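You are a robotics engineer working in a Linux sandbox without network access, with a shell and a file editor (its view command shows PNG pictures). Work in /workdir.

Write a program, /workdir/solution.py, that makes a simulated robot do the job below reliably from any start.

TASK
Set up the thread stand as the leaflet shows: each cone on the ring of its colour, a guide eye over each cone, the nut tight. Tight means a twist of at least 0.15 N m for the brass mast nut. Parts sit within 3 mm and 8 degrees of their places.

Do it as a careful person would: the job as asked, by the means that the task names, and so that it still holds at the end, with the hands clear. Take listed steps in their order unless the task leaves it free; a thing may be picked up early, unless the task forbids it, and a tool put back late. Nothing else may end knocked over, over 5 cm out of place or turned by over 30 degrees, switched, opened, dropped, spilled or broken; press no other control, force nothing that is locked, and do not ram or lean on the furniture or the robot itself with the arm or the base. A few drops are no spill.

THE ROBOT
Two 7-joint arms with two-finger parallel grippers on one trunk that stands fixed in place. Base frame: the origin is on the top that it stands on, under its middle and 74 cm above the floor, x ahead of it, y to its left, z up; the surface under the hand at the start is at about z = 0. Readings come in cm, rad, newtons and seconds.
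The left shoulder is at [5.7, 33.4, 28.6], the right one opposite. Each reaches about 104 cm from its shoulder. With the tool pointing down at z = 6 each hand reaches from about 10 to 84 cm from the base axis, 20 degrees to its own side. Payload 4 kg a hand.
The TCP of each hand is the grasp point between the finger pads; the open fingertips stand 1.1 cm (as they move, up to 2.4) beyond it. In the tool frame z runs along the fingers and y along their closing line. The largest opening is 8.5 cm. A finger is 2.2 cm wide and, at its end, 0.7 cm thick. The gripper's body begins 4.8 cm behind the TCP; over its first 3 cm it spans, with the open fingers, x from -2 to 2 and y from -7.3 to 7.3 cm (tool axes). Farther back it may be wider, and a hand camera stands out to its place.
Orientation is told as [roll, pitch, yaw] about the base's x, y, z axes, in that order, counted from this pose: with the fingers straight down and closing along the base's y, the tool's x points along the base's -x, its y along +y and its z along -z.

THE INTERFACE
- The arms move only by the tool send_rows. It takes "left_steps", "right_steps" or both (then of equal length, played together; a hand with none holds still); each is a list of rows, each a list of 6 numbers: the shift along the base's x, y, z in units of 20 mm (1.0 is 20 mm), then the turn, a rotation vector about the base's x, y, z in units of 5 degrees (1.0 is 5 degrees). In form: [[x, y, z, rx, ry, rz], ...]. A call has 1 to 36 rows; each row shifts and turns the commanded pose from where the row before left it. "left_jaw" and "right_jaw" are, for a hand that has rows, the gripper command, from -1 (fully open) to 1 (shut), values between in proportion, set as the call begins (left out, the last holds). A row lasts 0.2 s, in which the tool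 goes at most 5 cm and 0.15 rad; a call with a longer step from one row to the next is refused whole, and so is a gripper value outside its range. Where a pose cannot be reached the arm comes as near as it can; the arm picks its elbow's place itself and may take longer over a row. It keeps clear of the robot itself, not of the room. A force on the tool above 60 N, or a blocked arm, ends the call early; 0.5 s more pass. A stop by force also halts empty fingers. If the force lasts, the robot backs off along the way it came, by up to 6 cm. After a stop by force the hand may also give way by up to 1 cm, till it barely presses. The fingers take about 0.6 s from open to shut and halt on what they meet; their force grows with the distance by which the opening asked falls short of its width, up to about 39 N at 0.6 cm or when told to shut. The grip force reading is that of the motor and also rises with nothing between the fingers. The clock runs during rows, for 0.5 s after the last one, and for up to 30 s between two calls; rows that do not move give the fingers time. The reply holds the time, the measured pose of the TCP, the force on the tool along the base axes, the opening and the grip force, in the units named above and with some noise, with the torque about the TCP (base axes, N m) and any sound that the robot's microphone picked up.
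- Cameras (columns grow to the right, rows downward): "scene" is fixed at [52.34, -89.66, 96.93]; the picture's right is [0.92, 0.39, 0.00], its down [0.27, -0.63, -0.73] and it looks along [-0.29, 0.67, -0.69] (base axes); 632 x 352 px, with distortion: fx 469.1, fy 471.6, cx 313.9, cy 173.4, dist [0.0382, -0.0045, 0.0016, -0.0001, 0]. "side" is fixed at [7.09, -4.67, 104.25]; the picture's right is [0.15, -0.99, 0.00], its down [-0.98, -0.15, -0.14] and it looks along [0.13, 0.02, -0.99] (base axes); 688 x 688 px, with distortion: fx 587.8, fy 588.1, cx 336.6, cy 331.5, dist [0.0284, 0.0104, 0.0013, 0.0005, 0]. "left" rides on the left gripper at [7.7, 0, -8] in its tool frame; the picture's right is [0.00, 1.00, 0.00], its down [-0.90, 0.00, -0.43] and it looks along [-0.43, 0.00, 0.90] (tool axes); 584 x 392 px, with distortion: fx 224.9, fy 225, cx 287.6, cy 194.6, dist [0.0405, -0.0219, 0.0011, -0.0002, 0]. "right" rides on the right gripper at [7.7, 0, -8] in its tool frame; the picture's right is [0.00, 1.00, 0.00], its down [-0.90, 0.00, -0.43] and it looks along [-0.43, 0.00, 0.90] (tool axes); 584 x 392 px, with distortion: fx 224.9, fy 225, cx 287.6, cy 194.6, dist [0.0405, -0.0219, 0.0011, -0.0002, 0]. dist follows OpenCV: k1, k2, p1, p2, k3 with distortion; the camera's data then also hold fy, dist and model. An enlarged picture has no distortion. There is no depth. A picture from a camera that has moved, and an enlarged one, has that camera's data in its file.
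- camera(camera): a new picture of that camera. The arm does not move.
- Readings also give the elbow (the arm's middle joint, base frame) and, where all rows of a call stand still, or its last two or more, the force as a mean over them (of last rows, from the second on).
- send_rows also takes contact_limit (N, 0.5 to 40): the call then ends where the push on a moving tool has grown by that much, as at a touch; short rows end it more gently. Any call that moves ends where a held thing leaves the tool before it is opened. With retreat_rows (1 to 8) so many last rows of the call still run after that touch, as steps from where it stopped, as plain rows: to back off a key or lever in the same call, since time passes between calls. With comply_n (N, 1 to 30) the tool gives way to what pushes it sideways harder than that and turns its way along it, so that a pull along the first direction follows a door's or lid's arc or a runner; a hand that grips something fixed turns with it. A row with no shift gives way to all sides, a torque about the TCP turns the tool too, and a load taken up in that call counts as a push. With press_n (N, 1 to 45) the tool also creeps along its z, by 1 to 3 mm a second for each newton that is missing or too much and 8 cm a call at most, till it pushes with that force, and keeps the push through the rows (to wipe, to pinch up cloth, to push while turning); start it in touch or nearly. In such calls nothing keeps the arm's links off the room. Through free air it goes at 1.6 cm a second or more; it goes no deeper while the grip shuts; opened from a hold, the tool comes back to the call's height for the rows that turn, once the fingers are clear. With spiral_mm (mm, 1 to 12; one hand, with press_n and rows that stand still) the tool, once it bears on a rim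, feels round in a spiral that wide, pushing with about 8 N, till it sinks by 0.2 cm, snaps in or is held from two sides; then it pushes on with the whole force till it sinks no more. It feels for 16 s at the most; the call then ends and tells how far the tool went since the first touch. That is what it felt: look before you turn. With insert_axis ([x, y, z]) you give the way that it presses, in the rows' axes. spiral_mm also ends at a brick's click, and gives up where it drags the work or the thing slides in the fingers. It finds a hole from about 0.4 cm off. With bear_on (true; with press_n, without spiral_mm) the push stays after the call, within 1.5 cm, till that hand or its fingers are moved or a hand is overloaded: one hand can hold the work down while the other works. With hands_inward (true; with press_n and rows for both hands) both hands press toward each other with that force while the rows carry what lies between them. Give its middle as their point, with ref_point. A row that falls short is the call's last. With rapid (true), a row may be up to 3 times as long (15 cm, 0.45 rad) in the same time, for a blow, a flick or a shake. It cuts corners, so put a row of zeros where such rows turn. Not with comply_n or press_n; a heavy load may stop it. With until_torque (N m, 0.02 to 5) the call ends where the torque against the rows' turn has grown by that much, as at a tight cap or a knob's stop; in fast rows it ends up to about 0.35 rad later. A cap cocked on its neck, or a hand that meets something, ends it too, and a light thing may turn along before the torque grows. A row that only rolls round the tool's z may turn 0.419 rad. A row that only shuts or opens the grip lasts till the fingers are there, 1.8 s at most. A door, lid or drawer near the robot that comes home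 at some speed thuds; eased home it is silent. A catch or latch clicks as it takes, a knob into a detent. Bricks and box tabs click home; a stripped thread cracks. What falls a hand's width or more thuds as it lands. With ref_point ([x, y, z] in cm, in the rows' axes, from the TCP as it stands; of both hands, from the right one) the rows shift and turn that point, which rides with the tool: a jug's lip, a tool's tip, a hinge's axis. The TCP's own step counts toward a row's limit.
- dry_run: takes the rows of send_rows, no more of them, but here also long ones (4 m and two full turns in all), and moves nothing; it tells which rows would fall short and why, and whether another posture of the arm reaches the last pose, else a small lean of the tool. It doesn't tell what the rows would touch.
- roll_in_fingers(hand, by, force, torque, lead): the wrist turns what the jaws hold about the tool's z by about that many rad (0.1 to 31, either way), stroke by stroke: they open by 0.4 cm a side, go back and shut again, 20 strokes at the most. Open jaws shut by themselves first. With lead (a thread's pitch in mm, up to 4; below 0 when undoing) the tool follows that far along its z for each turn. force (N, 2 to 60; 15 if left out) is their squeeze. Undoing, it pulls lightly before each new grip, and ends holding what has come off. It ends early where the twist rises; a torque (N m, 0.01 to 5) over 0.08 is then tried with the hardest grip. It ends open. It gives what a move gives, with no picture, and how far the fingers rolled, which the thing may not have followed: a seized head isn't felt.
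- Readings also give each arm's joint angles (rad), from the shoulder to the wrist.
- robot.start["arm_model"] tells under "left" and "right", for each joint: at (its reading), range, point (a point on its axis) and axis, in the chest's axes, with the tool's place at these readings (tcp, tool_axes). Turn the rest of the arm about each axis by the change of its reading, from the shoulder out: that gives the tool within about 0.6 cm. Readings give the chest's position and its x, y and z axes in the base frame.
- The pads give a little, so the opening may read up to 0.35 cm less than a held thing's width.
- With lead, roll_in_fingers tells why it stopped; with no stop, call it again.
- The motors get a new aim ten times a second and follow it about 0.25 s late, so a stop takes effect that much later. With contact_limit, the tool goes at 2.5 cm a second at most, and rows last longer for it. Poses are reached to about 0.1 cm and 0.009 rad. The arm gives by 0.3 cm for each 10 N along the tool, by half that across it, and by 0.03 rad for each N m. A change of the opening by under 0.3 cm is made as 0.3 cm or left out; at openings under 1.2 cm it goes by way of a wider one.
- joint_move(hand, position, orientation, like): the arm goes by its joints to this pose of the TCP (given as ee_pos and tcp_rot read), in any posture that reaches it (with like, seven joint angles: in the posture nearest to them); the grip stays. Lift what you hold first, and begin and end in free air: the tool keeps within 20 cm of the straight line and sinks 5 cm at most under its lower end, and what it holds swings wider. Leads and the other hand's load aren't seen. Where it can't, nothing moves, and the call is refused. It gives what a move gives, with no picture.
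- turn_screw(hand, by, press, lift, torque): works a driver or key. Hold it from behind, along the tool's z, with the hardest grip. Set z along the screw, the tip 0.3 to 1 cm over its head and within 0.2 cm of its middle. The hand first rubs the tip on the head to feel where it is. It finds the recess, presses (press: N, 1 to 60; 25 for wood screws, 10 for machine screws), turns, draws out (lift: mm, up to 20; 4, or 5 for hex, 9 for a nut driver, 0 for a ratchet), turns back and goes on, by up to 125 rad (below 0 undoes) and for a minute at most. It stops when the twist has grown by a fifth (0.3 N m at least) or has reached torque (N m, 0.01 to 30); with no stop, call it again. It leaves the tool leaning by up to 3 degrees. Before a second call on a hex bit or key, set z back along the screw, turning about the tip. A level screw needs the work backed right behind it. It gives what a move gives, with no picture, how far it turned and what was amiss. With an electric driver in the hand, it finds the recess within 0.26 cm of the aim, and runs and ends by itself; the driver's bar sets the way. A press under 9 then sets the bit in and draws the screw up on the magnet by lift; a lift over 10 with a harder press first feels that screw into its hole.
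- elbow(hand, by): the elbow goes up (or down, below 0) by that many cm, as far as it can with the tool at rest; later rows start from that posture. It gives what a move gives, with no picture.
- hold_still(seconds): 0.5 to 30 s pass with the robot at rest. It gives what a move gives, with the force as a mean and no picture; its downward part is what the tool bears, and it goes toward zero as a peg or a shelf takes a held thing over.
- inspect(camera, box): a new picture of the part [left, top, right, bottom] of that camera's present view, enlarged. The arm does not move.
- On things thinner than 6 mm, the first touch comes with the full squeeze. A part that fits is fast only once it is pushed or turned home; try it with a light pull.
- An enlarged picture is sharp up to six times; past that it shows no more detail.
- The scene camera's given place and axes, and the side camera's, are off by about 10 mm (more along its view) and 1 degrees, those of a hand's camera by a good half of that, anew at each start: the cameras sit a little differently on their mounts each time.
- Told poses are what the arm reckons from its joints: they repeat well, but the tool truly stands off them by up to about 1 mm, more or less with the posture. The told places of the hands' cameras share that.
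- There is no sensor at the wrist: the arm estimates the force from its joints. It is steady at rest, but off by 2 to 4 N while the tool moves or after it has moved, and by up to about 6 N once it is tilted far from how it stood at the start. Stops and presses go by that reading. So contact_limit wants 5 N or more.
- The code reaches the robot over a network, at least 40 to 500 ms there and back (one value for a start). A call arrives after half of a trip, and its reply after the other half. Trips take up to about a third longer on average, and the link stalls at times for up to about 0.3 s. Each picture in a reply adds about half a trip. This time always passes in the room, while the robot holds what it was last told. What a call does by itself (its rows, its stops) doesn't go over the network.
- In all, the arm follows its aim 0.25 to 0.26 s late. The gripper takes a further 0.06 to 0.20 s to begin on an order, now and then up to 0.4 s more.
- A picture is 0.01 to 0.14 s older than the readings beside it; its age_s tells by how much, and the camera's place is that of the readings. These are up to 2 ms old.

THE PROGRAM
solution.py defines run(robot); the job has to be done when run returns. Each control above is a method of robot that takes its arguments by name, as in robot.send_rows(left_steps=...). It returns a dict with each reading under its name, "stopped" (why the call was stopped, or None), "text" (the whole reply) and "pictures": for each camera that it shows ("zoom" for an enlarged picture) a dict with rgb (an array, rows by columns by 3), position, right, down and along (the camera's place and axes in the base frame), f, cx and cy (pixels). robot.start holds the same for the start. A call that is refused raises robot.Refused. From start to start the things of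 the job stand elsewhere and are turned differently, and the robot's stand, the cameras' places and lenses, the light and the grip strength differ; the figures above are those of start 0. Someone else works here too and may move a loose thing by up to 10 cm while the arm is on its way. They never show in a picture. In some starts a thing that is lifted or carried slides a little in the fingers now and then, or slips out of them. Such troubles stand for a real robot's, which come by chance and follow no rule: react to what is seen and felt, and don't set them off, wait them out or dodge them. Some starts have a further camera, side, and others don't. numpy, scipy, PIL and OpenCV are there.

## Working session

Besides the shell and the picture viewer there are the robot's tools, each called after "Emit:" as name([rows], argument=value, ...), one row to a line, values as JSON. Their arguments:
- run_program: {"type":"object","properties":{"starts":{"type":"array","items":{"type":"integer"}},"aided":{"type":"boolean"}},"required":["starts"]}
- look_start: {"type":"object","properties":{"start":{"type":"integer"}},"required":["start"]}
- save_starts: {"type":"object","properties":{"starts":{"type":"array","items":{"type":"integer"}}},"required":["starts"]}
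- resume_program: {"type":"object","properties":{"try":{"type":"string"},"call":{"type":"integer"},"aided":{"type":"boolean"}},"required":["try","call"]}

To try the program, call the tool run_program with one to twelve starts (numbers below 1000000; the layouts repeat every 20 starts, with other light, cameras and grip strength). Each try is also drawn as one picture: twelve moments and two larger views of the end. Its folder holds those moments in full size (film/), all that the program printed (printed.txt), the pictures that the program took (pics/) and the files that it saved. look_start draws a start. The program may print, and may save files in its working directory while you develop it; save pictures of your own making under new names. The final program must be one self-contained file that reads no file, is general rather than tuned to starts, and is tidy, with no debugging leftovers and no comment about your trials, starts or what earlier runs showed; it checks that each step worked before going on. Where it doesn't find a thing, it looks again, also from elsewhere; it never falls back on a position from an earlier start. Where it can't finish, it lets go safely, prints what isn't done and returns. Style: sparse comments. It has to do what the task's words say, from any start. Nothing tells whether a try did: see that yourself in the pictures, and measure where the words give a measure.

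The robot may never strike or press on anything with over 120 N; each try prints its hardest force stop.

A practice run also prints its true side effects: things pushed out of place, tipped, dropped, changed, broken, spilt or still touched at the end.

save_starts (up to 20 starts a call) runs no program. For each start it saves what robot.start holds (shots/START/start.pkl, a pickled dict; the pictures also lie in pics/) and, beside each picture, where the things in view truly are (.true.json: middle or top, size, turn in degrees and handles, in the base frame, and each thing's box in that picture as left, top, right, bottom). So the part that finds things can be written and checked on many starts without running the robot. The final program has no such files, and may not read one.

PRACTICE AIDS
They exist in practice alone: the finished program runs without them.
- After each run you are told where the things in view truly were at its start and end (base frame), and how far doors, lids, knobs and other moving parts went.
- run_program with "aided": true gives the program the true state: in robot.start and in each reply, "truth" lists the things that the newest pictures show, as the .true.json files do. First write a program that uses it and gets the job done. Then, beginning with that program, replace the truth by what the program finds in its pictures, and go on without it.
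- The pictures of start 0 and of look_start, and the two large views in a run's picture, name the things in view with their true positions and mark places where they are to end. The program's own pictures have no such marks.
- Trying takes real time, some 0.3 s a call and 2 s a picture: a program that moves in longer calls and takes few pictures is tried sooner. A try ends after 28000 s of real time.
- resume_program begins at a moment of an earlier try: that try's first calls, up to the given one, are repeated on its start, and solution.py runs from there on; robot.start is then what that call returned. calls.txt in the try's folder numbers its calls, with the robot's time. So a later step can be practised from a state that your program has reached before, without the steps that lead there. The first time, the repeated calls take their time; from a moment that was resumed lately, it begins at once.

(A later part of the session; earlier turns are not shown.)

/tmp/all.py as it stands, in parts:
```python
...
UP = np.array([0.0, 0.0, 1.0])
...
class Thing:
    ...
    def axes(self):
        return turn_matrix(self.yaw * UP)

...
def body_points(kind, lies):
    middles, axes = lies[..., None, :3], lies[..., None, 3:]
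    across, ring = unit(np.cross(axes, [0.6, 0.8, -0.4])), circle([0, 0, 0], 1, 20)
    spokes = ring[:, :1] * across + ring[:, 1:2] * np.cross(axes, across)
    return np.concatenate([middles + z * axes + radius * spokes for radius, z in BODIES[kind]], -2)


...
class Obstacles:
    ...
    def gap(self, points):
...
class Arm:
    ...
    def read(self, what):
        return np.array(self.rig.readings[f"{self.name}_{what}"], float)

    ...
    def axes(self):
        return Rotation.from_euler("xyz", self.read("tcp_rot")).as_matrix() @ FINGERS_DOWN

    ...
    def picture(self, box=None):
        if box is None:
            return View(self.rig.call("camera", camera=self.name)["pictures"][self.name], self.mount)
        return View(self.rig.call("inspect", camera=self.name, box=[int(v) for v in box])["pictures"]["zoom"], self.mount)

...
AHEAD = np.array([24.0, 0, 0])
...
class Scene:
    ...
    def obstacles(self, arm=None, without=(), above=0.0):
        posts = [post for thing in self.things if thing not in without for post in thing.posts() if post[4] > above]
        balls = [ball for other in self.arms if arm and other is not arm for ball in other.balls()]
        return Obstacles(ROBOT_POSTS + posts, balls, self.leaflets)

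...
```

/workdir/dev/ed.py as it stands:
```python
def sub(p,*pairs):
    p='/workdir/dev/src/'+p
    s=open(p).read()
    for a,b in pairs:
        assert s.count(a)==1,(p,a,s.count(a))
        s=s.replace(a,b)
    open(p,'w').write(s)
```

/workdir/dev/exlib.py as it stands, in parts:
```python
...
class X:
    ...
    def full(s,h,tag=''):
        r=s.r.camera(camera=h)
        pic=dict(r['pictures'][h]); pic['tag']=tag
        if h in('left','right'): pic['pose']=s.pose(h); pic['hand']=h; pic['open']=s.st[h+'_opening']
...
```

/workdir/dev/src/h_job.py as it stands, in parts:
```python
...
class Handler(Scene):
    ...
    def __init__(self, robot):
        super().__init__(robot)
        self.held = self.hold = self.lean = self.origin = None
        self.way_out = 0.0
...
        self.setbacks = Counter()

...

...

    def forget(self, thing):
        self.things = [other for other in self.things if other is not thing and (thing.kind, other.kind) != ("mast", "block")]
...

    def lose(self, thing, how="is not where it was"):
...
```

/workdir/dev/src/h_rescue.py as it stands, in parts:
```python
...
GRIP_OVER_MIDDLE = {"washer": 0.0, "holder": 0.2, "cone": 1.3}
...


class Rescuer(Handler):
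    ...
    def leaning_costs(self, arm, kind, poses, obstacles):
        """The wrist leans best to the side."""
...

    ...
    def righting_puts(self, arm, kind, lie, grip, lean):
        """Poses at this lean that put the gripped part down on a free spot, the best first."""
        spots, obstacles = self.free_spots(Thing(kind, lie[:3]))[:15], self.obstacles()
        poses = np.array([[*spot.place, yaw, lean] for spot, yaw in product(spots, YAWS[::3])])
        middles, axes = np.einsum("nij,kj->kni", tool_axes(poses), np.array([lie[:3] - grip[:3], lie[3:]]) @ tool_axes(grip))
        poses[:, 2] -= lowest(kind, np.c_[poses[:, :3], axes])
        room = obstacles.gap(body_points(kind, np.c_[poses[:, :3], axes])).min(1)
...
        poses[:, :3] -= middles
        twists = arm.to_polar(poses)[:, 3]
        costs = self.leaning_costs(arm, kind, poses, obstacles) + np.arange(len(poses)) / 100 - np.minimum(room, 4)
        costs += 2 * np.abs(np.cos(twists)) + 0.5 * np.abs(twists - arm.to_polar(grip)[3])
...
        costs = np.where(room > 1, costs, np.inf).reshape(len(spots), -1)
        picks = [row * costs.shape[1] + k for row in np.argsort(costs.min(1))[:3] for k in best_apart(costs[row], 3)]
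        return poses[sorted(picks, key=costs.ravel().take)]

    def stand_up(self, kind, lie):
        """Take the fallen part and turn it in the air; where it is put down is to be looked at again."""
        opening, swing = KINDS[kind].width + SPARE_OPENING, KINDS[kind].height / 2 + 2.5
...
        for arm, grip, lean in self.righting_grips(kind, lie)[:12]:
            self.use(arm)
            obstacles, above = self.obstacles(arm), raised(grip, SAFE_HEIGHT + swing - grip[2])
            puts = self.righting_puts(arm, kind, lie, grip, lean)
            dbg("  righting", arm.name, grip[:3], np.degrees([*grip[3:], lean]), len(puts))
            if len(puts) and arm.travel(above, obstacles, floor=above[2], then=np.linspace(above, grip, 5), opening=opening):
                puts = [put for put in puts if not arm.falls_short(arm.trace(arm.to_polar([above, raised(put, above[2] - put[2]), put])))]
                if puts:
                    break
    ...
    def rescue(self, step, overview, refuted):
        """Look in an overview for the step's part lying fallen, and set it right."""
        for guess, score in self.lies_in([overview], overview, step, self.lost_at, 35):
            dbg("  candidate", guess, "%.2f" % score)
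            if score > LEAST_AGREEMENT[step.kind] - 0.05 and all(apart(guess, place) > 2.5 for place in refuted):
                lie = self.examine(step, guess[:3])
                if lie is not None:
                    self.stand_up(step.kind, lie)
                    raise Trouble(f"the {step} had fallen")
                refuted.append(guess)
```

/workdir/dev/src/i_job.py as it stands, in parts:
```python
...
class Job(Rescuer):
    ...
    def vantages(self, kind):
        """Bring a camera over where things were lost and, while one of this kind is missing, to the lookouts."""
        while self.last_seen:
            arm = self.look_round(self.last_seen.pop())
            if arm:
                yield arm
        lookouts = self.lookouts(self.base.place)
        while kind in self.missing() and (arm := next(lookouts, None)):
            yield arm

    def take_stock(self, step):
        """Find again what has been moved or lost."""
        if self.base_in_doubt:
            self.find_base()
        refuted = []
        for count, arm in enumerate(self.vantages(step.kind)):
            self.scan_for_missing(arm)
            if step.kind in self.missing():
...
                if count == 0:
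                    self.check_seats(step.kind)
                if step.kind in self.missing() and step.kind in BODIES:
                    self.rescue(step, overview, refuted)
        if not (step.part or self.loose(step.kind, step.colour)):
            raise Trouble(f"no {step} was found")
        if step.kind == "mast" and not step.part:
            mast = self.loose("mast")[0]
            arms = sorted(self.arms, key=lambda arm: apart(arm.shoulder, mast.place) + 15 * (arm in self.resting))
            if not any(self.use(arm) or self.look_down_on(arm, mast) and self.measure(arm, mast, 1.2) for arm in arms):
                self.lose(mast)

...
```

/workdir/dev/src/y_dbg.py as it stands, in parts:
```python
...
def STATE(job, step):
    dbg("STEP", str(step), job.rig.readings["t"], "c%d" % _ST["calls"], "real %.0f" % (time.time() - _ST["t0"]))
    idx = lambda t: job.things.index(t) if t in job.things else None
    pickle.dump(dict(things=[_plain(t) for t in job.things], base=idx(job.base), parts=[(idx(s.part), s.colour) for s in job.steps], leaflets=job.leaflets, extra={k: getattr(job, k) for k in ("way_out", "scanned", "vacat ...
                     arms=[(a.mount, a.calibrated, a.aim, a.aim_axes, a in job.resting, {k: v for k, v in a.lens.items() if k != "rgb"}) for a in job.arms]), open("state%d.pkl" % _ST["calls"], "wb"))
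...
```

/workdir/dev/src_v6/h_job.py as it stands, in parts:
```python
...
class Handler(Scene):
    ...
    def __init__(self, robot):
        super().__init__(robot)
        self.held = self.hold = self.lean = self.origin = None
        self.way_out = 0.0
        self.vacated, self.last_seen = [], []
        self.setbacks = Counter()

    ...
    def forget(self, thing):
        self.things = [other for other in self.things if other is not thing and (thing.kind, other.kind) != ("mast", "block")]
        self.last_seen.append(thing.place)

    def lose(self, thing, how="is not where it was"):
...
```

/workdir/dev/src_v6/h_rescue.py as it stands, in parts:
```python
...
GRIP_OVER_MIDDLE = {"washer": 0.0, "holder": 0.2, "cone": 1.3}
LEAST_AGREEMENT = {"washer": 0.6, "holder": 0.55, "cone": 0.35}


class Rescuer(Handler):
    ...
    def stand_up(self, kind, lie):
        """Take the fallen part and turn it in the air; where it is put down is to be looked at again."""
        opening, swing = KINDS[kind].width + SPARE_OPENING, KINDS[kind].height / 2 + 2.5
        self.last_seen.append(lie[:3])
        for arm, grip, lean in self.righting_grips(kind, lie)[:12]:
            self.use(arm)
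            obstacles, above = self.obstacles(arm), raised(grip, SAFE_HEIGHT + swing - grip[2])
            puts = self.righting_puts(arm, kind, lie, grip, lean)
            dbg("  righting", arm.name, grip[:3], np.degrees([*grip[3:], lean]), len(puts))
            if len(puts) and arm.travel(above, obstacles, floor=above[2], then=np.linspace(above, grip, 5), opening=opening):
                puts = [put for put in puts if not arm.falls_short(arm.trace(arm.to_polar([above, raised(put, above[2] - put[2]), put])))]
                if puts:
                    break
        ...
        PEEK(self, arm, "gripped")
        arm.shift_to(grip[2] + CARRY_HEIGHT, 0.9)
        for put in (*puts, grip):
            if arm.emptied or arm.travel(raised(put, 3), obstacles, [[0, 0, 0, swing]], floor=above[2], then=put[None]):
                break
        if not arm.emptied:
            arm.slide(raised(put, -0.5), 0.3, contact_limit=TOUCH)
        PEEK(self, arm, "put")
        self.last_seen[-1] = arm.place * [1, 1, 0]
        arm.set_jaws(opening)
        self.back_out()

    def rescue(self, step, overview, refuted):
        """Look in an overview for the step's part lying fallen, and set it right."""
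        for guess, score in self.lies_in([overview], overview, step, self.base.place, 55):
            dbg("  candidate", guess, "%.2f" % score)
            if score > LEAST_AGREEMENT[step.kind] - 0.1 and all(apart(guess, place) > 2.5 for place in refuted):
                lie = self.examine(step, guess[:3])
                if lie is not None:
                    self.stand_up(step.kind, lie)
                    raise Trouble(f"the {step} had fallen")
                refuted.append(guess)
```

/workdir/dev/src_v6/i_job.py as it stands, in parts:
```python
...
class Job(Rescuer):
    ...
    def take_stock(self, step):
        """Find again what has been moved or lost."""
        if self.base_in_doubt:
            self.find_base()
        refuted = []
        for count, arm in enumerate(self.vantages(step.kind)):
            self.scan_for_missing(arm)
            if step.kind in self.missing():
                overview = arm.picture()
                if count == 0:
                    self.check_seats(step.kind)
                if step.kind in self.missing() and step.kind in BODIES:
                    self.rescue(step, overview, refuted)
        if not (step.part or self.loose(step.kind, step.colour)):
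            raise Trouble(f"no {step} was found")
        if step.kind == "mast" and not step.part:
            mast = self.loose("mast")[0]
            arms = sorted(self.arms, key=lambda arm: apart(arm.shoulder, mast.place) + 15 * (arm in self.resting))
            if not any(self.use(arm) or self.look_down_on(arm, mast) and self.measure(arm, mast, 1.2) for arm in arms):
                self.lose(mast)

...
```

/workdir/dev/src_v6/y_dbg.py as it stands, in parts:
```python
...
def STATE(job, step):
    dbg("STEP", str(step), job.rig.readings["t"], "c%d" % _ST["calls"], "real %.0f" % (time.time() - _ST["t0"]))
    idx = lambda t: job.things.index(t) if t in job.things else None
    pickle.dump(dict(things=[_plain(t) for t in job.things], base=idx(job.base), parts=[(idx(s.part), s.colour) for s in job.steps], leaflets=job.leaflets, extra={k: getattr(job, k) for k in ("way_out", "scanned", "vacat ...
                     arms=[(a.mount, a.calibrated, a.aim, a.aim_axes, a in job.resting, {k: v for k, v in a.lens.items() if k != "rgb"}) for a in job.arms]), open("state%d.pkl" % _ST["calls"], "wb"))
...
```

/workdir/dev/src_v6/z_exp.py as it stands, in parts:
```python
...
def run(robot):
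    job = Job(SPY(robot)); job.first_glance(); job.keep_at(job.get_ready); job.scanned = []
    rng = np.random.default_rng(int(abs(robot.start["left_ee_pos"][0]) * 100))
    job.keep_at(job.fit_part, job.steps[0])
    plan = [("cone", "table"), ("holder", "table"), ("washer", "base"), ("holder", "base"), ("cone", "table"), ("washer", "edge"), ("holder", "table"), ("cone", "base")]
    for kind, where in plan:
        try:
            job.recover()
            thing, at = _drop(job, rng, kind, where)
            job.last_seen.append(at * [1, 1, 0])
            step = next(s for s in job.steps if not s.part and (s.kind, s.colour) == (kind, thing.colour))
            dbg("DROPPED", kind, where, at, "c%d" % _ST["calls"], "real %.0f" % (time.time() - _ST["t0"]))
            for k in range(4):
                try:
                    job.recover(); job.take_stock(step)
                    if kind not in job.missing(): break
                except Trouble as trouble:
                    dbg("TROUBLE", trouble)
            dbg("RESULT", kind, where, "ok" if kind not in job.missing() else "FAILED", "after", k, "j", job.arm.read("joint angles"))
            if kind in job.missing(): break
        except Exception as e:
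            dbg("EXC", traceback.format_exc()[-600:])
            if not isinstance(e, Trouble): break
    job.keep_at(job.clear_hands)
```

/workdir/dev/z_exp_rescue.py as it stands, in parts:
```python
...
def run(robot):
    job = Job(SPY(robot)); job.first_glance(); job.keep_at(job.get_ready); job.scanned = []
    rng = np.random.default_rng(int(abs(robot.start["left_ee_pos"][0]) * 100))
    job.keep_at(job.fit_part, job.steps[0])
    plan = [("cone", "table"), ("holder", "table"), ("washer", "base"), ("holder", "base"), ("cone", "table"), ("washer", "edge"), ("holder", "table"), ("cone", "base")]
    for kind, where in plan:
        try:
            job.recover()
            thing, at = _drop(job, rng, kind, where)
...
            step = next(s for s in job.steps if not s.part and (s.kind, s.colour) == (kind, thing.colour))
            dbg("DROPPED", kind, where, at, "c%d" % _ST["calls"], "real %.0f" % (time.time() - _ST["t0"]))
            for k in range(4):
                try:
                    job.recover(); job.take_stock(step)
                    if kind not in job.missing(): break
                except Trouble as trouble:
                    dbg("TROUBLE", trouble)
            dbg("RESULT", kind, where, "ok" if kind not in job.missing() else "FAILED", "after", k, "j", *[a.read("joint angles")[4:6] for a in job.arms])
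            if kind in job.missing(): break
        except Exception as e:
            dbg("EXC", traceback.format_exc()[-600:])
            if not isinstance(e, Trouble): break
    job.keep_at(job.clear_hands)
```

```bash
cd /workdir/dev; python3 - <<'E'
from ed import sub
sub('h_rescue.py',
('LEAST_AGREEMENT = {"washer": 0.6, "holder": 0.55, "cone": 0.35}\n',
 'LEAST_AGREEMENT = {"washer": 0.65, "holder": 0.43, "cone": 0.4}\nPAST_FINGERS = [95, 0, 489, 264]\n'),
('''        room = obstacles.gap(body_points(kind, np.c_[poses[:, :3], axes])).min(1)
''','''        room = obstacles.gap(body_points(kind, np.c_[poses[:, :3], axes])).min(1)
        regrips = np.c_[poses[:, :3] + axes + UP, np.arctan2(-axes[:, 1], -axes[:, 0]), np.full(len(poses), -0.4)]
'''),
('''        costs = np.where(room > 1,''','''        if abs(axes[0, 2]) < 0.5:
            costs += np.min([self.leaning_costs(other, kind, regrips, obstacles) for other in self.arms], 0).clip(0, 20)
        costs = np.where(room > 1,'''),
('''        self.last_seen.append(lie[:3])
''','''        self.look_again_at(lie[:3])
'''),
('''        self.last_seen[-1] = arm.place * [1, 1, 0]
''','''        self.last_seen.pop()
        self.look_again_at(arm.place)
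'''),
('''overview, step, self.base.place, 55):''','''overview, step, self.lost_at, 35):'''),
('''score > LEAST_AGREEMENT[step.kind] - 0.1 and''','''score > LEAST_AGREEMENT[step.kind] - 0.05 and'''))
sub('h_job.py',
('''        self.vacated, self.last_seen = [], []
''','''        self.vacated, self.last_seen, self.lost_at = [], [], AHEAD
'''),
('''    def forget(self, thing):
''','''    def look_again_at(self, place):
        self.last_seen.append(place)
        self.lost_at = place

    def forget(self, thing):
'''),
('''        self.last_seen.append(thing.place)
''','''        self.look_again_at(thing.place)
'''))
sub('i_job.py',('overview = arm.picture()\n','overview = arm.picture(PAST_FINGERS)\n'))
sub('z_exp.py',('job.last_seen.append(at * [1, 1, 0])','job.look_again_at(at * [1, 1, 0])'),
('"after", k, "j", job.arm.read("joint angles"))','"after", k, "j", *[a.read("joint angles")[4:6] for a in job.arms])'))
sub('y_dbg.py',('"last_seen", "tight"','"last_seen", "lost_at", "tight"'))
E
cp src/z_exp.py z_exp_rescue.py; python3 build.py
```

```text
2129 lines
```

```bash
cd /workdir; grep -A40 "STEP square" runs/021_start326/dbg.txt | grep -v "  move" | cut -c1-160 | head -30
```

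```text
STEP square up 777.6 c472 real 1255
  fit guide  [26.34,42.63,17.42] yaw -0.362 match 0.98 #150 c475 true-err [0.24, -1.47, 0.02] 0.3
  guide is off by -13.2 deg
pick guide [26.34,42.63,17.41] left [0.,196.77] cost 0.0
STEP square up 789.5 c482 real 1274
  fit guide  [26.35,42.63,17.42] yaw -0.197 match 1.00 #151 c485 true-err [0.45, -1.37, 0.02] -0.3
  guide is off by -3.7 deg
pick guide [26.35,42.63,17.41] left [0.,206.21] cost 0.0
STEP square up 800.9 c492 real 1292
  fit guide  [26.33,42.61,17.4] yaw -0.203 match 1.00 #152 c495 true-err [0.43, -1.39, 0.0] -0.7
  guide is off by -4.1 deg
pick guide [26.33,42.61,17.41] left [0.,213.35] cost 0.0
STEP square up 812.7 c502 real 1312
  fit guide  [26.32,42.63,17.43] yaw -0.201 match 1.00 #153 c505 true-err [0.42, -1.37, 0.03] -0.5
  guide is off by -3.9 deg
pick guide [26.32,42.63,17.41] left [0.,213.5] cost 0.0
STEP square up 824.5 c512 real 1331
  fit guide  [26.32,42.61,17.42] yaw -0.186 match 0.99 #154 c515 true-err [0.52, -1.39, 0.02] -0.7
  guide is off by -3.1 deg
pick guide [26.32,42.61,17.41] left [0.,206.84] cost 0.0
STEP square up 835.9 c522 real 1348
  fit guide  [26.33,42.63,17.42] yaw -0.187 match 1.00 #155 c525 true-err [0.53, -1.37, 0.02] 0.3
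  guide is off by -3.2 deg
pick guide [26.33,42.63,17.41] left [0.,206.76] cost 0.0
STEP square up 847.5 c532 real 1365
  fit guide  [26.34,42.62,17.42] yaw -0.193 match 1.00 #156 c535 true-err [0.44, -1.38, 0.02] -0.1
  guide is off by -3.5 deg
pick guide [26.34,42.62,17.41] left [0.,206.43] cost 0.0
STEP square up 859.7 c542 real 1385
  fit guide  [26.32,42.6,17.42] yaw -0.192 match 1.00 #157 c545 true-err [0.42, -1.4, 0.02] 0.0
```

Emit:
run_program(starts=[344,345,346,347,348,349], aided=true)

```text
start 344: the program ran to its end; ended at 524 s after 391 calls; force stops 0; side effects: none; picture: runs/025_start344/film.png
truly, at the start (base frame, cm): thread stand base middle [25.6, -9.2, 2.7], turned -94.0 degrees; felt washer middle [36.4, 8.5, 0.4], turned 49.0 degrees; cone holder middle [25.9, -30.6, 1.7], turned -75.0 degrees; felt washer middle [27.8, 21.3, 0.4], turned 136.0 degrees; cone holder middle [30.1, -39.6, 1.7], turned -9.0 degrees; felt washer middle [13.4, 11.5, 0.4], turned -92.0 degrees; cone holder middle [19.5, -32.4, 1.7], turned -106.0 degrees; blue thread cone middle [48.6, 16.2, 5.0], turned -61.0 degrees; red thread cone middle [46.0, -22.9, 5.0], turned 124.0 degrees; yellow thread cone middle [36.9, 20.7, 5.0], turned -3.0 degrees; stand mast middle [47.2, -9.1, 10.1], turned -106.0 degrees; thread guide middle [18.4, -47.9, 0.8], turned -87.0 degrees; brass mast nut middle [44.9, -1.7, 0.7], turned 104.0 degrees; green thread cone middle [48.0, -32.0, 5.0], turned 90.0 degrees; leaflet middle [63.6, -11.0, 13.3], turned -90.0 degrees; mast block middle [47.2, -9.1, 1.8], turned -106.0 degrees
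truly, at the end (base frame, cm): thread stand base middle [25.6, -9.2, 2.7], turned -94.0 degrees; felt washer middle [36.4, 8.5, 0.4], turned 49.0 degrees; cone holder middle [25.9, -30.6, 1.7], turned -75.0 degrees; felt washer middle [27.8, 21.3, 0.4], turned 136.0 degrees; cone holder middle [30.1, -39.6, 1.7], turned -9.0 degrees; felt washer middle [31.0, -9.6, 1.8], turned -174.0 degrees; cone holder middle [3.4, -15.1, 1.7], turned -92.0 degrees; blue thread cone middle [20.6, 6.8, 5.0], turned -129.0 degrees; red thread cone middle [46.0, -22.9, 5.0], turned 124.0 degrees; yellow thread cone middle [36.9, 20.7, 5.0], turned -3.0 degrees; stand mast middle [47.2, -9.1, 10.1], turned -106.0 degrees; thread guide middle [18.4, -47.9, 0.8], turned -87.0 degrees; brass mast nut middle [44.9, -1.7, 0.7], turned 104.0 degrees; chest section middle [27.8, -64.5, 1.2], turned -79.0 degrees; hip section middle [37.8, -64.5, 1.2], turned -102.0 degrees
Trying again: the washer slipped out of the fingers.

start 345: the program ran to its end; ended at 409 s after 380 calls; force stops 0; side effects: none; picture: runs/025_start345/film.png
truly, at the start (base frame, cm): thread stand base middle [27.8, 10.2, 2.7], turned -134.0 degrees; felt washer middle [12.9, 20.5, 0.4], turned -39.0 degrees; cone holder middle [11.0, 3.4, 1.7], turned 134.0 degrees; felt washer middle [36.0, 29.1, 0.4], turned -107.0 degrees; cone holder middle [-8.0, 10.5, 1.7], turned -168.0 degrees; felt washer middle [29.5, 42.3, 0.4], turned 52.0 degrees; cone holder middle [8.6, -3.7, 1.7], turned -91.0 degrees; blue thread cone middle [49.5, 16.4, 5.0], turned -15.0 degrees; red thread cone middle [45.4, 6.4, 5.0], turned 121.0 degrees; yellow thread cone middle [51.6, 27.9, 5.0],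 turned 118.0 degrees; stand mast middle [35.7, -3.2, 10.1], turned -145.0 degrees; thread guide middle [2.1, -16.2, 0.8], turned -110.0 degrees; brass mast nut middle [2.0, 12.1, 0.7], turned 46.0 degrees; leaflet middle [48.3, -13.0, 13.3], turned -135.0 degrees; mast block middle [35.7, -3.2, 1.8], turned -145.0 degrees; green thread cone middle [21.9, -17.7, 5.0], turned 45.0 degrees
truly, at the end (base frame, cm): thread stand base middle [27.8, 10.2, 2.7], turned -134.0 degrees; felt washer middle [12.9, 20.5, 0.4], turned -39.0 degrees; cone holder middle [11.0, 3.4, 1.7], turned 134.0 degrees; felt washer middle [31.7, 6.4, 1.8], turned -149.0 degrees; cone holder middle [-8.0, 10.5, 1.7], turned -168.0 degrees; felt washer middle [29.5, 42.3, 0.4], turned 52.0 degrees; cone holder middle [3.7, -6.1, 1.8], turned -93.0 degrees; blue thread cone middle [49.5, 16.4, 5.0], turned -15.0 degrees; red thread cone middle [39.1, 30.1, 5.0], turned 178.0 degrees; yellow thread cone middle [51.6, 27.9, 5.0], turned 118.0 degrees; stand mast middle [35.7, -3.2, 10.1], turned -145.0 degrees; thread guide middle [2.1, -16.2, 0.8], turned -110.0 degrees; brass mast nut middle [2.0, 12.1, 0.7], turned 46.0 degrees; green thread cone middle [21.9, -17.7, 5.0], turned 45.0 degrees; leaflet middle [48.3, -13.0, 13.3], turned -135.0 degrees

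start 346: the program ran to its end; ended at 1259 s after 1050 calls; force stops 0; side effects: none; picture: runs/025_start346/film.png
truly, at the start (base frame, cm): thread stand base middle [26.3, 42.7, 2.7], turned -97.0 degrees; felt washer middle [17.9, 82.1, 0.4], turned -71.0 degrees; cone holder middle [46.2, 30.9, 1.7], turned 2.0 degrees; felt washer middle [10.0, 64.8, 0.4], turned 177.0 degrees; cone holder middle [17.4, 28.6, 1.7], turned -97.0 degrees; felt washer middle [50.4, 70.9, 0.4], turned -100.0 degrees; cone holder middle [18.7, 20.7, 1.7], turned 65.0 degrees; blue thread cone middle [33.6, 64.5, 5.0], turned 139.0 degrees; red thread cone middle [38.1, 8.2, 5.0], turned 179.0 degrees; yellow thread cone middle [32.5, 78.5, 5.0], turned -25.0 degrees; stand mast middle [43.8, 39.0, 10.1], turned -79.0 degrees; thread guide middle [30.4, 21.9, 0.8], turned -54.0 degrees; brass mast nut middle [10.9, 10.2, 0.7], turned -73.0 degrees; leaflet middle [62.7, 42.9, 13.3], turned -90.0 degrees; mast block middle [43.8, 39.0, 1.8], turned -79.0 degrees; hip section middle [37.7, -9.5, 1.2], turned -102.0 degrees
truly, at the end (base frame, cm): thread stand base middle [26.3, 42.7, 2.7], turned -97.0 degrees; felt washer middle [33.7, 64.5, 0.4], turned -24.0 degrees; cone holder middle [10.2, 64.8, 1.7], turned -98.0 degrees; felt washer middle [31.7, 42.1, 1.8], turned 118.0 degrees; cone holder middle [5.6, 52.3, 1.7], turned -100.0 degrees; felt washer middle [16.9, 59.2, 0.4], turned 173.0 degrees; cone holder middle [18.7, 20.7, 1.7], turned 65.0 degrees; blue thread cone middle [29.5, 75.4, 2.4], turned 14.0 degrees; red thread cone middle [10.5, 50.7, 2.4], turned -153.0 degrees; yellow thread cone middle [32.7, 80.9, 5.0], turned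 -26.0 degrees; stand mast middle [43.8, 39.0, 10.1], turned -79.0 degrees; thread guide middle [30.4, 21.9, 0.8], turned -54.0 degrees; brass mast nut middle [10.9, 10.2, 0.7], turned -73.0 degrees; midriff section middle [26.3, -51.9, 1.2], turned -108.0 degrees

start 347: the program ran to its end; ended at 735 s after 631 calls; force stops 0; side effects: none; picture: runs/025_start347/film.png
truly, at the start (base frame, cm): thread stand base middle [27.4, -10.3, 2.7], turned -89.0 degrees; felt washer middle [45.2, 11.7, 0.4], turned 10.0 degrees; cone holder middle [8.9, -42.8, 1.7], turned 31.0 degrees; felt washer middle [25.8, 13.7, 0.4], turned -11.0 degrees; cone holder middle [7.8, -17.7, 1.7], turned -112.0 degrees; felt washer middle [37.0, 10.6, 0.4], turned -106.0 degrees; cone holder middle [20.3, -35.4, 1.7], turned 133.0 degrees; blue thread cone middle [36.7, 18.8, 5.0], turned 101.0 degrees; red thread cone middle [45.7, -45.5, 5.0], turned 154.0 degrees; yellow thread cone middle [47.6, -1.3, 5.0], turned -45.0 degrees; stand mast middle [45.9, -12.2, 10.1], turned -65.0 degrees; thread guide middle [33.6, -35.4, 0.8], turned -22.0 degrees; brass mast nut middle [32.4, 3.3, 0.7], turned 36.0 degrees; green thread cone middle [48.0, -32.0, 5.0], turned 90.0 degrees; leaflet middle [63.3, -11.0, 13.3], turned -91.0 degrees; mast block middle [45.9, -12.2, 1.8], turned -65.0 degrees
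truly, at the end (base frame, cm): thread stand base middle [27.4, -10.3, 2.7], turned -89.0 degrees; felt washer middle [17.3, 6.2, 0.4], turned -112.0 degrees; cone holder middle [10.1, -25.5, 1.8], turned 72.0 degrees; felt washer middle [32.7, -10.2, 1.8], turned -61.0 degrees; cone holder middle [7.8, -17.7, 1.7], turned -112.0 degrees; felt washer middle [37.0, 10.6, 0.4], turned -106.0 degrees; cone holder middle [24.9, -30.6, 1.7], turned 133.0 degrees; blue thread cone middle [36.7, 18.8, 5.0], turned 101.0 degrees; red thread cone middle [45.7, -45.5, 5.0], turned 154.0 degrees; yellow thread cone middle [43.8, -1.1, 5.0], turned 98.0 degrees; stand mast middle [45.9, -12.2, 10.1], turned -65.0 degrees; thread guide middle [33.6, -35.4, 0.8], turned -22.0 degrees; brass mast nut middle [32.4, 3.3, 0.7], turned 36.0 degrees; chest section middle [27.8, -64.5, 1.2], turned -79.0 degrees; hip section middle [37.8, -64.5, 1.2], turned -102.0 degrees

start 348: the program ran to its end; ended at 1202 s after 1065 calls; force stops 0; side effects: none; picture: runs/025_start348/film.png
truly, at the start (base frame, cm): thread stand base middle [31.2, -7.1, 2.7], turned -88.0 degrees; felt washer middle [15.3, 26.4, 0.4], turned 14.0 degrees; cone holder middle [24.0, -23.2, 1.7], turned 74.0 degrees; felt washer middle [10.0, 7.6, 0.4], turned -100.0 degrees; cone holder middle [24.5, -32.8, 1.7], turned 94.0 degrees; felt washer middle [28.9, 20.0, 0.4], turned -147.0 degrees; cone holder middle [16.5, -9.7, 1.7], turned 24.0 degrees; blue thread cone middle [47.0, 8.1, 5.0], turned 125.0 degrees; red thread cone middle [14.3, -21.9, 5.0], turned -7.0 degrees; yellow thread cone middle [50.1, 21.7, 5.0], turned -79.0 degrees; stand mast middle [46.7, -10.2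, 10.1], turned -88.0 degrees; thread guide middle [34.9, -28.3, 0.8], turned 27.0 degrees; brass mast nut middle [25.6, 9.1, 0.7], turned -44.0 degrees; green thread cone middle [48.0, -27.0, 5.0], turned 90.0 degrees; mast block middle [46.7, -10.1, 1.8], turned -88.0 degrees; leaflet middle [63.1, -8.9, 13.3], turned -92.0 degrees
truly, at the end (base frame, cm): thread stand base middle [31.2, -7.1, 2.7], turned -88.0 degrees; felt washer middle [44.7, 6.3, 0.4], turned 51.0 degrees; cone holder middle [34.5, 11.3, 1.7], turned -74.0 degrees; felt washer middle [10.0, 7.6, 0.4], turned -100.0 degrees; cone holder middle [50.1, 21.5, 1.7], turned 142.0 degrees; felt washer middle [36.6, -6.9, 1.8], turned -175.0 degrees; cone holder middle [16.5, -9.7, 1.7], turned 24.0 degrees; blue thread cone middle [24.4, -32.8, 5.0], turned 110.0 degrees; red thread cone middle [14.2, -21.9, 5.0], turned -6.0 degrees; yellow thread cone middle [25.8, 20.1, 5.0], turned -6.0 degrees; stand mast middle [46.7, -10.2, 10.1], turned -88.0 degrees; thread guide middle [34.9, -28.3, 0.8], turned 27.0 degrees; brass mast nut middle [25.6, 9.1, 0.7], turned -44.0 degrees; chest section middle [27.8, -59.5, 1.2], turned -79.0 degrees; form plate middle [26.5, -72.5, 1.3], turned -84.0 degrees; hip section middle [37.8, -59.5, 1.2], turned -102.0 degrees
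truly, parts that move: light switch rocker turns from -7 (shut) to 7 (open) degrees: 7 at the start, 7 to 7 on the way, 7 at the end

start 349: the program ran to its end; ended at 857 s after 690 calls; force stops 0; side effects: none; picture: runs/025_start349/film.png
truly, at the start (base frame, cm): thread stand base middle [31.6, -5.9, 2.7], turned -94.0 degrees; felt washer middle [46.0, 13.8, 0.4], turned 62.0 degrees; cone holder middle [26.8, -22.5, 1.7], turned -58.0 degrees; felt washer middle [54.3, 25.6, 0.4], turned 5.0 degrees; cone holder middle [25.3, -33.4, 1.7], turned 71.0 degrees; felt washer middle [34.1, 13.1, 0.4], turned 57.0 degrees; cone holder middle [14.9, -17.0, 1.7], turned -131.0 degrees; blue thread cone middle [33.3, 22.9, 5.0], turned 25.0 degrees; red thread cone middle [47.2, -15.2, 5.0], turned 100.0 degrees; yellow thread cone middle [35.8, -23.9, 5.0], turned 71.0 degrees; stand mast middle [47.7, -5.1, 10.1], turned -95.0 degrees; thread guide middle [36.7, -40.9, 0.8], turned -95.0 degrees; brass mast nut middle [31.2, -30.8, 0.7], turned 91.0 degrees; green thread cone middle [48.0, -27.0, 5.0], turned 90.0 degrees; leaflet middle [63.1, -4.1, 13.3], turned -89.0 degrees; mast block middle [47.7, -5.1, 1.8], turned -95.0 degrees
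truly, at the end (base frame, cm): thread stand base middle [31.6, -5.9, 2.7], turned -94.0 degrees; felt washer middle [37.0, -6.2, 1.8], turned 67.0 degrees; cone holder middle [20.1, -25.7, 1.7], turned -30.0 degrees; felt washer middle [43.6, -10.9, 0.4], turned -175.0 degrees; cone holder middle [14.0, -33.0, 1.8], turned 143.0 degrees; felt washer middle [34.1, 13.1, 0.4], turned 57.0 degrees; cone holder middle [11.5, -17.4, 1.7], turned 136.0 degrees; blue thread cone middle [33.3, 22.9, 5.0], turned 25.0 degrees; red thread cone middle [47.2, -15.2, 5.0], turned 100.0 degrees; yellow thread cone middle [35.9, -23.7, 5.0], turned 121.0 degrees; stand mast middle [47.7, -5.1, 10.1], turned -95.0 degrees; thread guide middle [35.4, -41.7, 0.8], turned -96.0 degrees; brass mast nut middle [31.2, -30.8, 0.7], turned 91.0 degrees; chest section middle [27.8, -59.5, 1.2], turned -79.0 degrees; form plate middle [26.5, -72.5, 1.3], turned -84.0 degrees; hip section middle [37.8, -59.5, 1.2], turned -102.0 degrees
```

```bash
cd /workdir; for d in runs/025_*; do echo == $d; grep -E "^DROP|RESULT|TROUBLE|LIE|righting|EXC" $d/dbg.txt | cut -c1-140 | sed 's/views //' | head -48; done
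```

```text
== runs/025_start344
DROP washer [24.56,2.2,15.79] 3.41 times; it has an f, cx and cy of its own
TROUBLE the washer slipped out of the fingers
DROPPED cone table [20.6,6.72,12.05] c113 real 112
  LIE blue cone [21.9,9.7,2.51] tilt 95 az 28 score 0.70 3 #42 c139 true-err [-0.1,-0.2,0.11] tilt 95
  righting right [23.52,10.55,3.52] [207.51,-25.,70.44] 6
TROUBLE the blue cone had fallen
RESULT cone table ok after 1 j [0.,1.64] [0.09,1.26]
DROPPED holder table [16.4,-25.67,7.67] c200 real 193
  LIE holder [8.89,-24.18,1.86] tilt 97 az -148 score 0.73 2 #56 c226 true-err [0.09,-0.08,0.06] tilt 97
  righting left [9.58,-23.75,2.85] [32.1,45.,45.9] 7
TROUBLE the holder had fallen
  LIE holder [8.83,-24.14,1.83] tilt 96 az -151 score 0.73 2 #62 c273 true-err [0.03,0.06,0.03] tilt 97
  righting left [9.67,-23.67,2.63] [29.4,55.,55.19] 7
  righting right [9.53,-23.75,2.82] [29.4,45.,45.19] 6
TROUBLE the holder had fallen
  LIE holder [8.78,-24.09,1.84] tilt 99 az -150 score 0.72 2 #68 c318 true-err [0.08,0.11,0.14] tilt 97
  righting left [9.62,-23.61,2.63] [29.94,55.,58.] 7
  righting left [9.13,-23.89,3.1] [-150.06,-25.,-28.] 6
TROUBLE the holder had fallen
  LIE holder [8.79,-24.03,1.83] tilt 96 az -150 score 0.73 2 #74 c364 true-err [0.09,0.07,0.13] tilt 97
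  righting left [9.63,-23.54,2.62] [30.19,55.,55.7] 7
  righting right [9.63,-23.54,2.62] [30.19,55.,55.7] 7
TROUBLE the holder had fallen
RESULT holder table FAILED after 3 j [0.05,1.64] [-0.34,1.03]
== runs/025_start345
DROPPED cone table [36.12,29.12,12.16] c202 real 163
  LIE red cone [42.15,35.46,2.56] tilt 94 az 29 score 0.74 3 #40 c228 true-err [-0.25,-0.04,0.16] tilt 95
  righting left [43.56,36.25,3.67] [209.47,-15.,74.48] 6
TROUBLE the red cone had fallen
RESULT cone table ok after 1 j [-0.08,1.2] [0.07,1.68]
DROPPED holder table [11.74,-6.05,7.76] c276 real 233
  LIE holder [3.6,-6.13,1.76] tilt 99 az -178 score 0.73 2 #50 c302 true-err [-0.1,-0.03,-0.04] tilt 97
TROUBLE no arm gets to the fallen holder
  LIE holder [3.57,-6.11,1.81] tilt 98 az -178 score 0.74 2 #54 c327 true-err [-0.13,-0.01,0.01] tilt 97
TROUBLE no arm gets to the fallen holder
  LIE holder [3.6,-6.11,1.71] tilt 97 az -178 score 0.74 2 #58 c353 true-err [-0.1,-0.01,-0.09] tilt 97
TROUBLE no arm gets to the fallen holder
  LIE holder [3.58,-6.12,1.75] tilt 97 az -179 score 0.74 2 #62 c378 true-err [-0.12,-0.02,-0.05] tilt 97
TROUBLE no arm gets to the fallen holder
RESULT holder table FAILED after 3 j [-0.53,1.2] [0.07,1.68]
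== runs/025_start346
DROPPED cone table [32.24,64.98,12.15] c124 real 126
  LIE blue cone [34.81,67.27,2.59] tilt 94 az 34 score 0.66 3 #35 c213 true-err [-0.09,-0.13,0.19] tilt 95
  righting left [36.15,68.18,3.72] [214.03,-15.,74.48] 6
TROUBLE the blue cone had fallen
RESULT cone table ok after 1 j [0.16,1.25] [0.03,1.65]
DROPPED holder table [19.08,29.82,7.74] c269 real 268
  LIE holder [6.92,23.32,1.83] tilt 98 az 104 score 0.74 2 #47 c295 true-err [0.02,0.02,0.03] tilt 97
  righting right [7.11,22.54,2.81] [283.63,45.,47.42] 3
TROUBLE the holder had fallen
  LIE holder [24.28,47.41,3.17] tilt 2 az 138 score 0.30 3 #53 c347 true-err [5.58,26.71,1.47] tilt 0
  LIE holder [6.33,23.1,1.91] tilt 96 az 101 score 0.76 2 #54 c371 true-err [0.03,0.,0.21] tilt 97
  righting right [6.48,22.31,2.9] [281.,45.,45.39] 3
  righting left [6.48,22.31,2.9] [281.,45.,45.39] 8
TROUBLE the holder had fallen
  LIE holder [10.28,64.8,1.98] tilt 94 az -1 score 0.77 3 #60 c423 true-err [0.18,0.,0.28] tilt 97
  righting left [11.08,64.79,3.25] [179.45,-25.,65.89] 8
TROUBLE the holder had fallen
RESULT holder table ok after 3 j [0.05,1.19] [0.03,1.64]
DROPPED washer base [20.53,44.03,11.38] c468 real 493
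  LIE washer [21.3,44.53,1.88] tilt 178 az 26 score 0.89 3 #69 c493 true-err [0.,0.03,0.08] tilt 0
  righting left [21.73,44.74,3.66] [-153.77,-15.,-17.19] 7
TROUBLE the washer had fallen
RESULT washer base ok after 1 j [-0.,1.19] [0.03,1.64]
DROPPED holder base [23.13,44.47,11.98] c538 real 549
  LIE holder [23.28,38.71,3.24] tilt 5 az -162 score 0.32 3 #79 c564 true-err [-0.12,-5.99,0.14] tilt 0
  LIE holder [24.87,47.83,3.96] tilt 0 az 0 score 0.00 3 #80 c576 true-err [1.47,3.13,0.86] tilt 0
  LIE holder [23.51,44.7,3.21] tilt 3 az 27 score 0.53 3 #81 c588 true-err [0.11,-0.,0.11] tilt 0
  righting left [23.98,44.03,4.57] [304.4,35.,34.56] 6
TROUBLE the holder had fallen
RESULT holder base ok after 1 j [-0.15,1.25] [0.03,1.64]
DROP cone [33.68,64.54,15.18] right_elbow: [4.2, -33.2, 70.59]
EXC     ~~~~~^^^^^^^^^^^^^^^^^^^^^^^
DROPPED washer edge [31.35,51.63,9.65] c648 real 643
  LIE washer [31.4,51.92,1.42] tilt 159 az -100 score 0.84 3 #96 c673 true-err [-0.,0.12,0.02] tilt 22
  righting left [31.35,51.83,2.55] [245.22,5.,25.44] 8
TROUBLE the washer had fallen
  LIE washer [31.3,51.82,1.46] tilt 25 az 72 score 0.84 3 #101 c716 true-err [-0.,0.12,0.06] tilt 23
  righting left [31.34,51.91,2.6] [244.26,-5.,19.5] 8
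TROUBLE the washer had fallen
RESULT washer edge ok after 2 j [0.17,1.26] [0.03,1.64]
DROPPED holder table [39.58,29.1,7.8] c773 real 731
  LIE holder [43.19,32.81,2.02] tilt 95 az 102 score 0.74 3 #111 c800 true-err [-0.01,0.01,0.22] tilt 97
  righting left [43.18,32.82,4.12] [101.6,-5.,-4.51] 9
TROUBLE the holder had fallen
  LIE holder [24.39,47.47,3.24] tilt 4 az 158 score 0.35 3 #117 c848 true-err [-15.41,-8.73,1.54] tilt 97
  LIE holder [39.74,56.22,1.71] tilt 97 az 113 score 0.71 3 #118 c860 true-err [-0.06,0.02,0.01] tilt 97
  righting left [39.25,57.36,3.18] [293.14,-35.,62.08] 6
TROUBLE the holder had fallen
== runs/025_start347
DROPPED cone table [43.74,-0.79,12.21] c142 real 135
  LIE yellow cone [40.69,-5.29,2.6] tilt 94 az -125 score 0.73 3 #39 c168 true-err [-0.01,0.21,0.2] tilt 95
  righting left [39.65,-6.79,3.65] [55.2,-25.,68.73] 6
TROUBLE the yellow cone had fallen
RESULT cone table ok after 1 j [-0.05,1.35] [0.02,1.64]
DROPPED holder table [18.15,-26.49,7.71] c220 real 218
RESULT holder table ok after 0 j [0.04,1.64] [-0.05,1.58]
DROPPED washer base [22.41,-6.66,10.] c244 real 244
  LIE washer [22.29,-6.79,3.7] tilt 131 az 30 score 0.86 3 #53 c269 true-err [-0.11,0.01,0.1] tilt 47
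  righting right [22.2,-6.83,4.83] [22.88,-5.,43.69] 5
TROUBLE the washer had fallen
  LIE washer [22.24,-6.52,3.61] tilt 133 az 22 score 0.87 3 #58 c310 true-err [-0.06,0.08,0.01] tilt 47
  righting left [22.14,-6.55,4.75] [14.15,-5.,41.81] 6
TROUBLE the washer had fallen
RESULT washer base ok after 2 j [0.03,1.19] [0.,1.64]
EXC Traceback (most recent call last):
DROPPED cone table [43.73,-0.82,12.19] c364 real 348
  LIE yellow cone [40.91,-0.66,2.52] tilt 96 az 150 score 0.75 3 #73 c392 true-err [0.11,-0.06,0.02] tilt 95
  righting right [39.33,0.25,3.52] [329.99,-25.,70.72] 4
TROUBLE the yellow cone had fallen
RESULT cone table ok after 1 j [0.18,1.66] [0.12,1.58]
DROPPED washer edge [27.71,-20.7,11.26] c445 real 433
  LIE washer [27.8,-20.87,1.42] tilt 24 az -76 score 0.81 3 #83 c470 true-err [0.,0.03,0.02] tilt 22
  righting left [27.79,-20.78,2.55] [96.88,5.,28.41] 7
TROUBLE the washer had fallen
RESULT washer edge ok after 1 j [-0.,1.19] [0.05,1.64]
DROPPED holder table [17.96,-26.67,7.71] c521 real 498
  LIE holder [10.05,-25.37,1.99] tilt 99 az 169 score 0.73 2 #93 c546 true-err [-0.05,0.13,0.19] tilt 97
  righting right [11.33,-25.61,3.01] [349.34,55.,57.84] 4
  righting left [11.33,-25.61,3.01] [349.34,55.,57.84] 4
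TROUBLE no arm gets to the fallen holder
  LIE holder [10.03,-25.38,1.95] tilt 98 az 169 score 0.74 2 #97 c573 true-err [-0.07,0.12,0.15] tilt 97
  righting right [11.3,-25.62,2.97] [349.25,55.,57.4] 4
  righting left [11.3,-25.62,2.97] [349.25,55.,57.4] 4
TROUBLE no arm gets to the fallen holder
  LIE holder [10.05,-25.38,2.04] tilt 98 az 169 score 0.73 2 #101 c600 true-err [-0.05,0.12,0.24] tilt 97
  righting right [11.32,-25.63,3.06] [348.78,55.,57.3] 4
  righting left [11.32,-25.63,3.06] [348.78,55.,57.3] 4
TROUBLE no arm gets to the fallen holder
  LIE holder [10.04,-25.38,2.01] tilt 99 az 169 score 0.73 2 #105 c627 true-err [-0.06,0.12,0.21] tilt 97
  righting right [11.55,-25.68,3.2] [348.9,55.,58.77] 4
  righting left [11.55,-25.68,3.2] [348.9,55.,58.77] 4
TROUBLE no arm gets to the fallen holder
RESULT holder table FAILED after 3 j [-0.,1.64] [0.12,1.65]
== runs/025_start348
DROPPED cone table [28.97,19.92,12.16] c98 real 108
  LIE yellow cone [19.13,23.84,2.68] tilt 93 az 79 score 0.65 3 #37 c124 true-err [0.13,-0.36,0.28] tilt 95
  righting right [19.39,25.23,3.87] [259.49,-5.,74.48] 6
TROUBLE the yellow cone had fallen
RESULT cone table ok after 1 j [-0.02,1.2] [0.06,1.64]
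DROPPED holder table [9.14,-12.87,7.83] c179 real 194
  LIE holder [4.72,-22.25,1.74] tilt 179 az 58 score 0.85 2 #48 c203 true-err [0.12,-0.05,0.04] tilt 180
  righting left [4.07,-21.83,3.19] [328.09,-25.,59.32] 6
  righting right [3.91,-21.58,3.03] [320.59,-35.,49.12] 7
TROUBLE the holder had fallen
  LIE holder [8.83,-13.03,1.8] tilt 96 az -154 score 0.73 3 #54 c259 true-err [0.13,-0.13,0.] tilt 97
  righting left [8.11,-13.38,3.07] [26.,-25.,65.89] 5
TROUBLE the holder had fallen
RESULT holder table ok after 2 j [0.03,1.19] [0.04,1.64]
DROPPED washer base [32.6,-1.01,11.81] c309 real 347
  LIE washer [32.69,-1.09,1.8] tilt 0 az -49 score 0.90 3 #64 c334 true-err [0.09,-0.09,0.] tilt 0
  righting right [32.64,-1.25,3.63] [250.99,5.,4.82] 9
TROUBLE the washer had fallen
RESULT washer base ok after 1 j [0.03,1.64] [0.34,1.44]
DROPPED holder base [37.4,-5.17,10.11] c380 real 404
  LIE holder [40.01,3.78,1.9] tilt 97 az -127 score 0.75 3 #74 c406 true-err [0.11,-0.02,0.1] tilt 97
  righting left [39.53,3.14,3.17] [53.03,-25.,65.89] 6
TROUBLE the holder had fallen
RESULT holder base ok after 1 j [0.11,1.29] [0.01,1.64]
DROPPED cone table [44.82,6.34,12.2] c453 real 476
  LIE blue cone [42.99,8.25,2.55] tilt 94 az 95 score 0.68 3 #87 c482 true-err [0.09,-0.25,0.15] tilt 95
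  righting right [42.85,9.87,3.67] [274.74,-15.,74.48] 5
TROUBLE the blue cone had fallen
RESULT cone table ok after 1 j [0.04,1.64] [-0.38,1.4]
DROPPED washer edge [38.77,-10.43,9.65] c528 real 545
  LIE washer [40.56,-10.54,1.51] tilt 154 az 158 score 0.65 3 #96 c553 true-err [0.06,-0.14,-0.09] tilt 27
  LIE washer [10.61,-16.5,2.99] tilt 0 az 0 score 0.00 3 #97 c565 true-err [0.61,-24.1,2.59] tilt 0
  LIE washer [9.81,-2.03,6.33] tilt 0 az 0 score 0.00 3 #98 c578 true-err [-0.19,-9.63,5.93] tilt 0
  LIE washer [5.22,-0.1,3.75] tilt 65 az 162 score 0.39 2 #99 c587 true-err [-4.78,-7.7,3.35] tilt 0
  LIE washer [38.39,-6.86,5.11] tilt 0 az 0 score 0.00 3 #101 c639 true-err [1.79,0.04,3.31] tilt 0
  LIE washer [34.35,-31.18,2.77] tilt 94 az 146 score 0.33 3 #102 c662 true-err [-6.15,-20.78,1.17] tilt 27
  LIE washer [34.2,-28.08,2.66] tilt 108 az -148 score 0.40 3 #103 c674 true-err [-6.3,-17.68,1.06] tilt 27
  LIE washer [33.23,12.87,5.78] tilt 0 az 0 score 0.00 3 #111 c762 true-err [-3.37,19.77,3.98] tilt 0
  LIE washer [4.02,-10.94,5.29] tilt 0 az 0 score 0.00 3 #112 c774 true-err [-5.98,-18.54,4.89] tilt 0
  LIE washer [40.7,-5.89,4.78] tilt 0 az 0 score 0.00 3 #114 c812 true-err [4.1,1.01,2.98] tilt 0
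  LIE washer [40.58,-10.44,1.53] tilt 25 az -25 score 0.79 3 #117 c839 true-err [0.08,-0.04,-0.07] tilt 27
  righting right [40.72,-10.53,3.36] [327.16,5.,-20.02] 8
TROUBLE the washer had fallen
RESULT washer edge ok after 2 j [0.01,1.65] [0.32,1.47]
DROPPED holder table [24.06,-19.88,7.81] c888 real 830
  LIE holder [24.37,-21.44,1.83] tilt 96 az 121 score 0.75 3 #127 c914 true-err [0.07,-0.14,0.03] tilt 97
  righting left [24.2,-21.16,3.23] [121.38,5.,5.06] 8
TROUBLE the holder had fallen
== runs/025_start349
DROPPED cone table [36.53,-24.23,15.13] c145 real 143
  LIE yellow cone [35.64,-35.19,2.57] tilt 94 az -83 score 0.68 3 #40 c171 true-err [-0.06,0.11,0.17] tilt 95
  righting right [35.85,-37.,3.61] [96.54,-25.,69.12] 6
TROUBLE the yellow cone had fallen
RESULT cone table ok after 1 j [0.07,1.64] [0.04,1.2]
DROPPED holder table [15.06,-15.11,7.74] c219 real 223
  LIE holder [16.11,-19.82,1.9] tilt 97 az -82 score 0.73 3 #50 c245 true-err [-0.09,-0.02,0.1] tilt 97
  righting left [16.12,-19.89,3.3] [98.49,5.,6.47] 9
TROUBLE the holder had fallen
  LIE holder [14.51,-17.03,1.68] tilt 99 az -178 score 0.69 3 #56 c299 true-err [-0.09,-0.03,-0.02] tilt 97
  righting left [13.27,-17.08,3.14] [2.19,-35.,64.41] 6
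TROUBLE the holder had fallen
RESULT holder table ok after 2 j [0.02,1.64] [-0.36,1.4]
DROPPED washer base [26.7,-2.27,9.9] c350 real 373
  LIE washer [26.36,-2.78,1.85] tilt 1 az 170 score 0.87 3 #65 c375 true-err [-0.04,0.02,0.05] tilt 0
  righting left [26.21,-2.73,3.68] [522.64,5.,3.58] 9
TROUBLE the washer had fallen
RESULT washer base ok after 1 j [0.01,1.19] [-0.,1.64]
DROPPED holder base [33.06,-1.81,11.7] c421 real 436
  LIE holder [28.86,-10.61,3.2] tilt 3 az 165 score 0.24 3 #75 c447 true-err [-4.24,-8.51,0.1] tilt 0
  LIE holder [33.05,-2.08,3.15] tilt 1 az 177 score 0.64 3 #76 c459 true-err [-0.05,0.02,0.05] tilt 0
  righting left [33.18,-1.99,5.17] [394.13,5.,6.16] 8
TROUBLE the holder had fallen
RESULT holder base ok after 1 j [0.02,1.64] [-0.04,1.2]
DROPPED cone table [35.84,-23.9,15.19] c510 real 515
  LIE yellow cone [26.31,-17.83,2.61] tilt 94 az 147 score 0.73 3 #86 c536 true-err [0.11,-0.03,0.21] tilt 95
  righting right [24.27,-16.53,4.13] [327.5,-35.,58.59] 6
TROUBLE the yellow cone had fallen
RESULT cone table ok after 1 j [0.02,1.64] [0.08,1.19]
DROPPED washer edge [40.,-9.21,10.72] c579 real 570
RESULT washer edge ok after 0 j [0.02,1.64] [0.3,1.28]
DROPPED holder table [20.38,-25.48,7.73] c607 real 590
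RESULT holder table ok after 0 j [0.02,1.64] [-0.13,1.3]
DROPPED cone base [33.18,-10.23,17.16] c631 real 611
  LIE yellow cone [33.04,-10.27,6.32] tilt 1 az 25 score 0.48 3 #104 c657 true-err [-0.06,0.03,-0.08] tilt 0
  righting right [32.96,-10.31,8.87] [205.1,5.,5.84] 9
TROUBLE the yellow cone had fallen
RESULT cone base ok after 1 j [0.02,1.64] [0.01,1.19]
```

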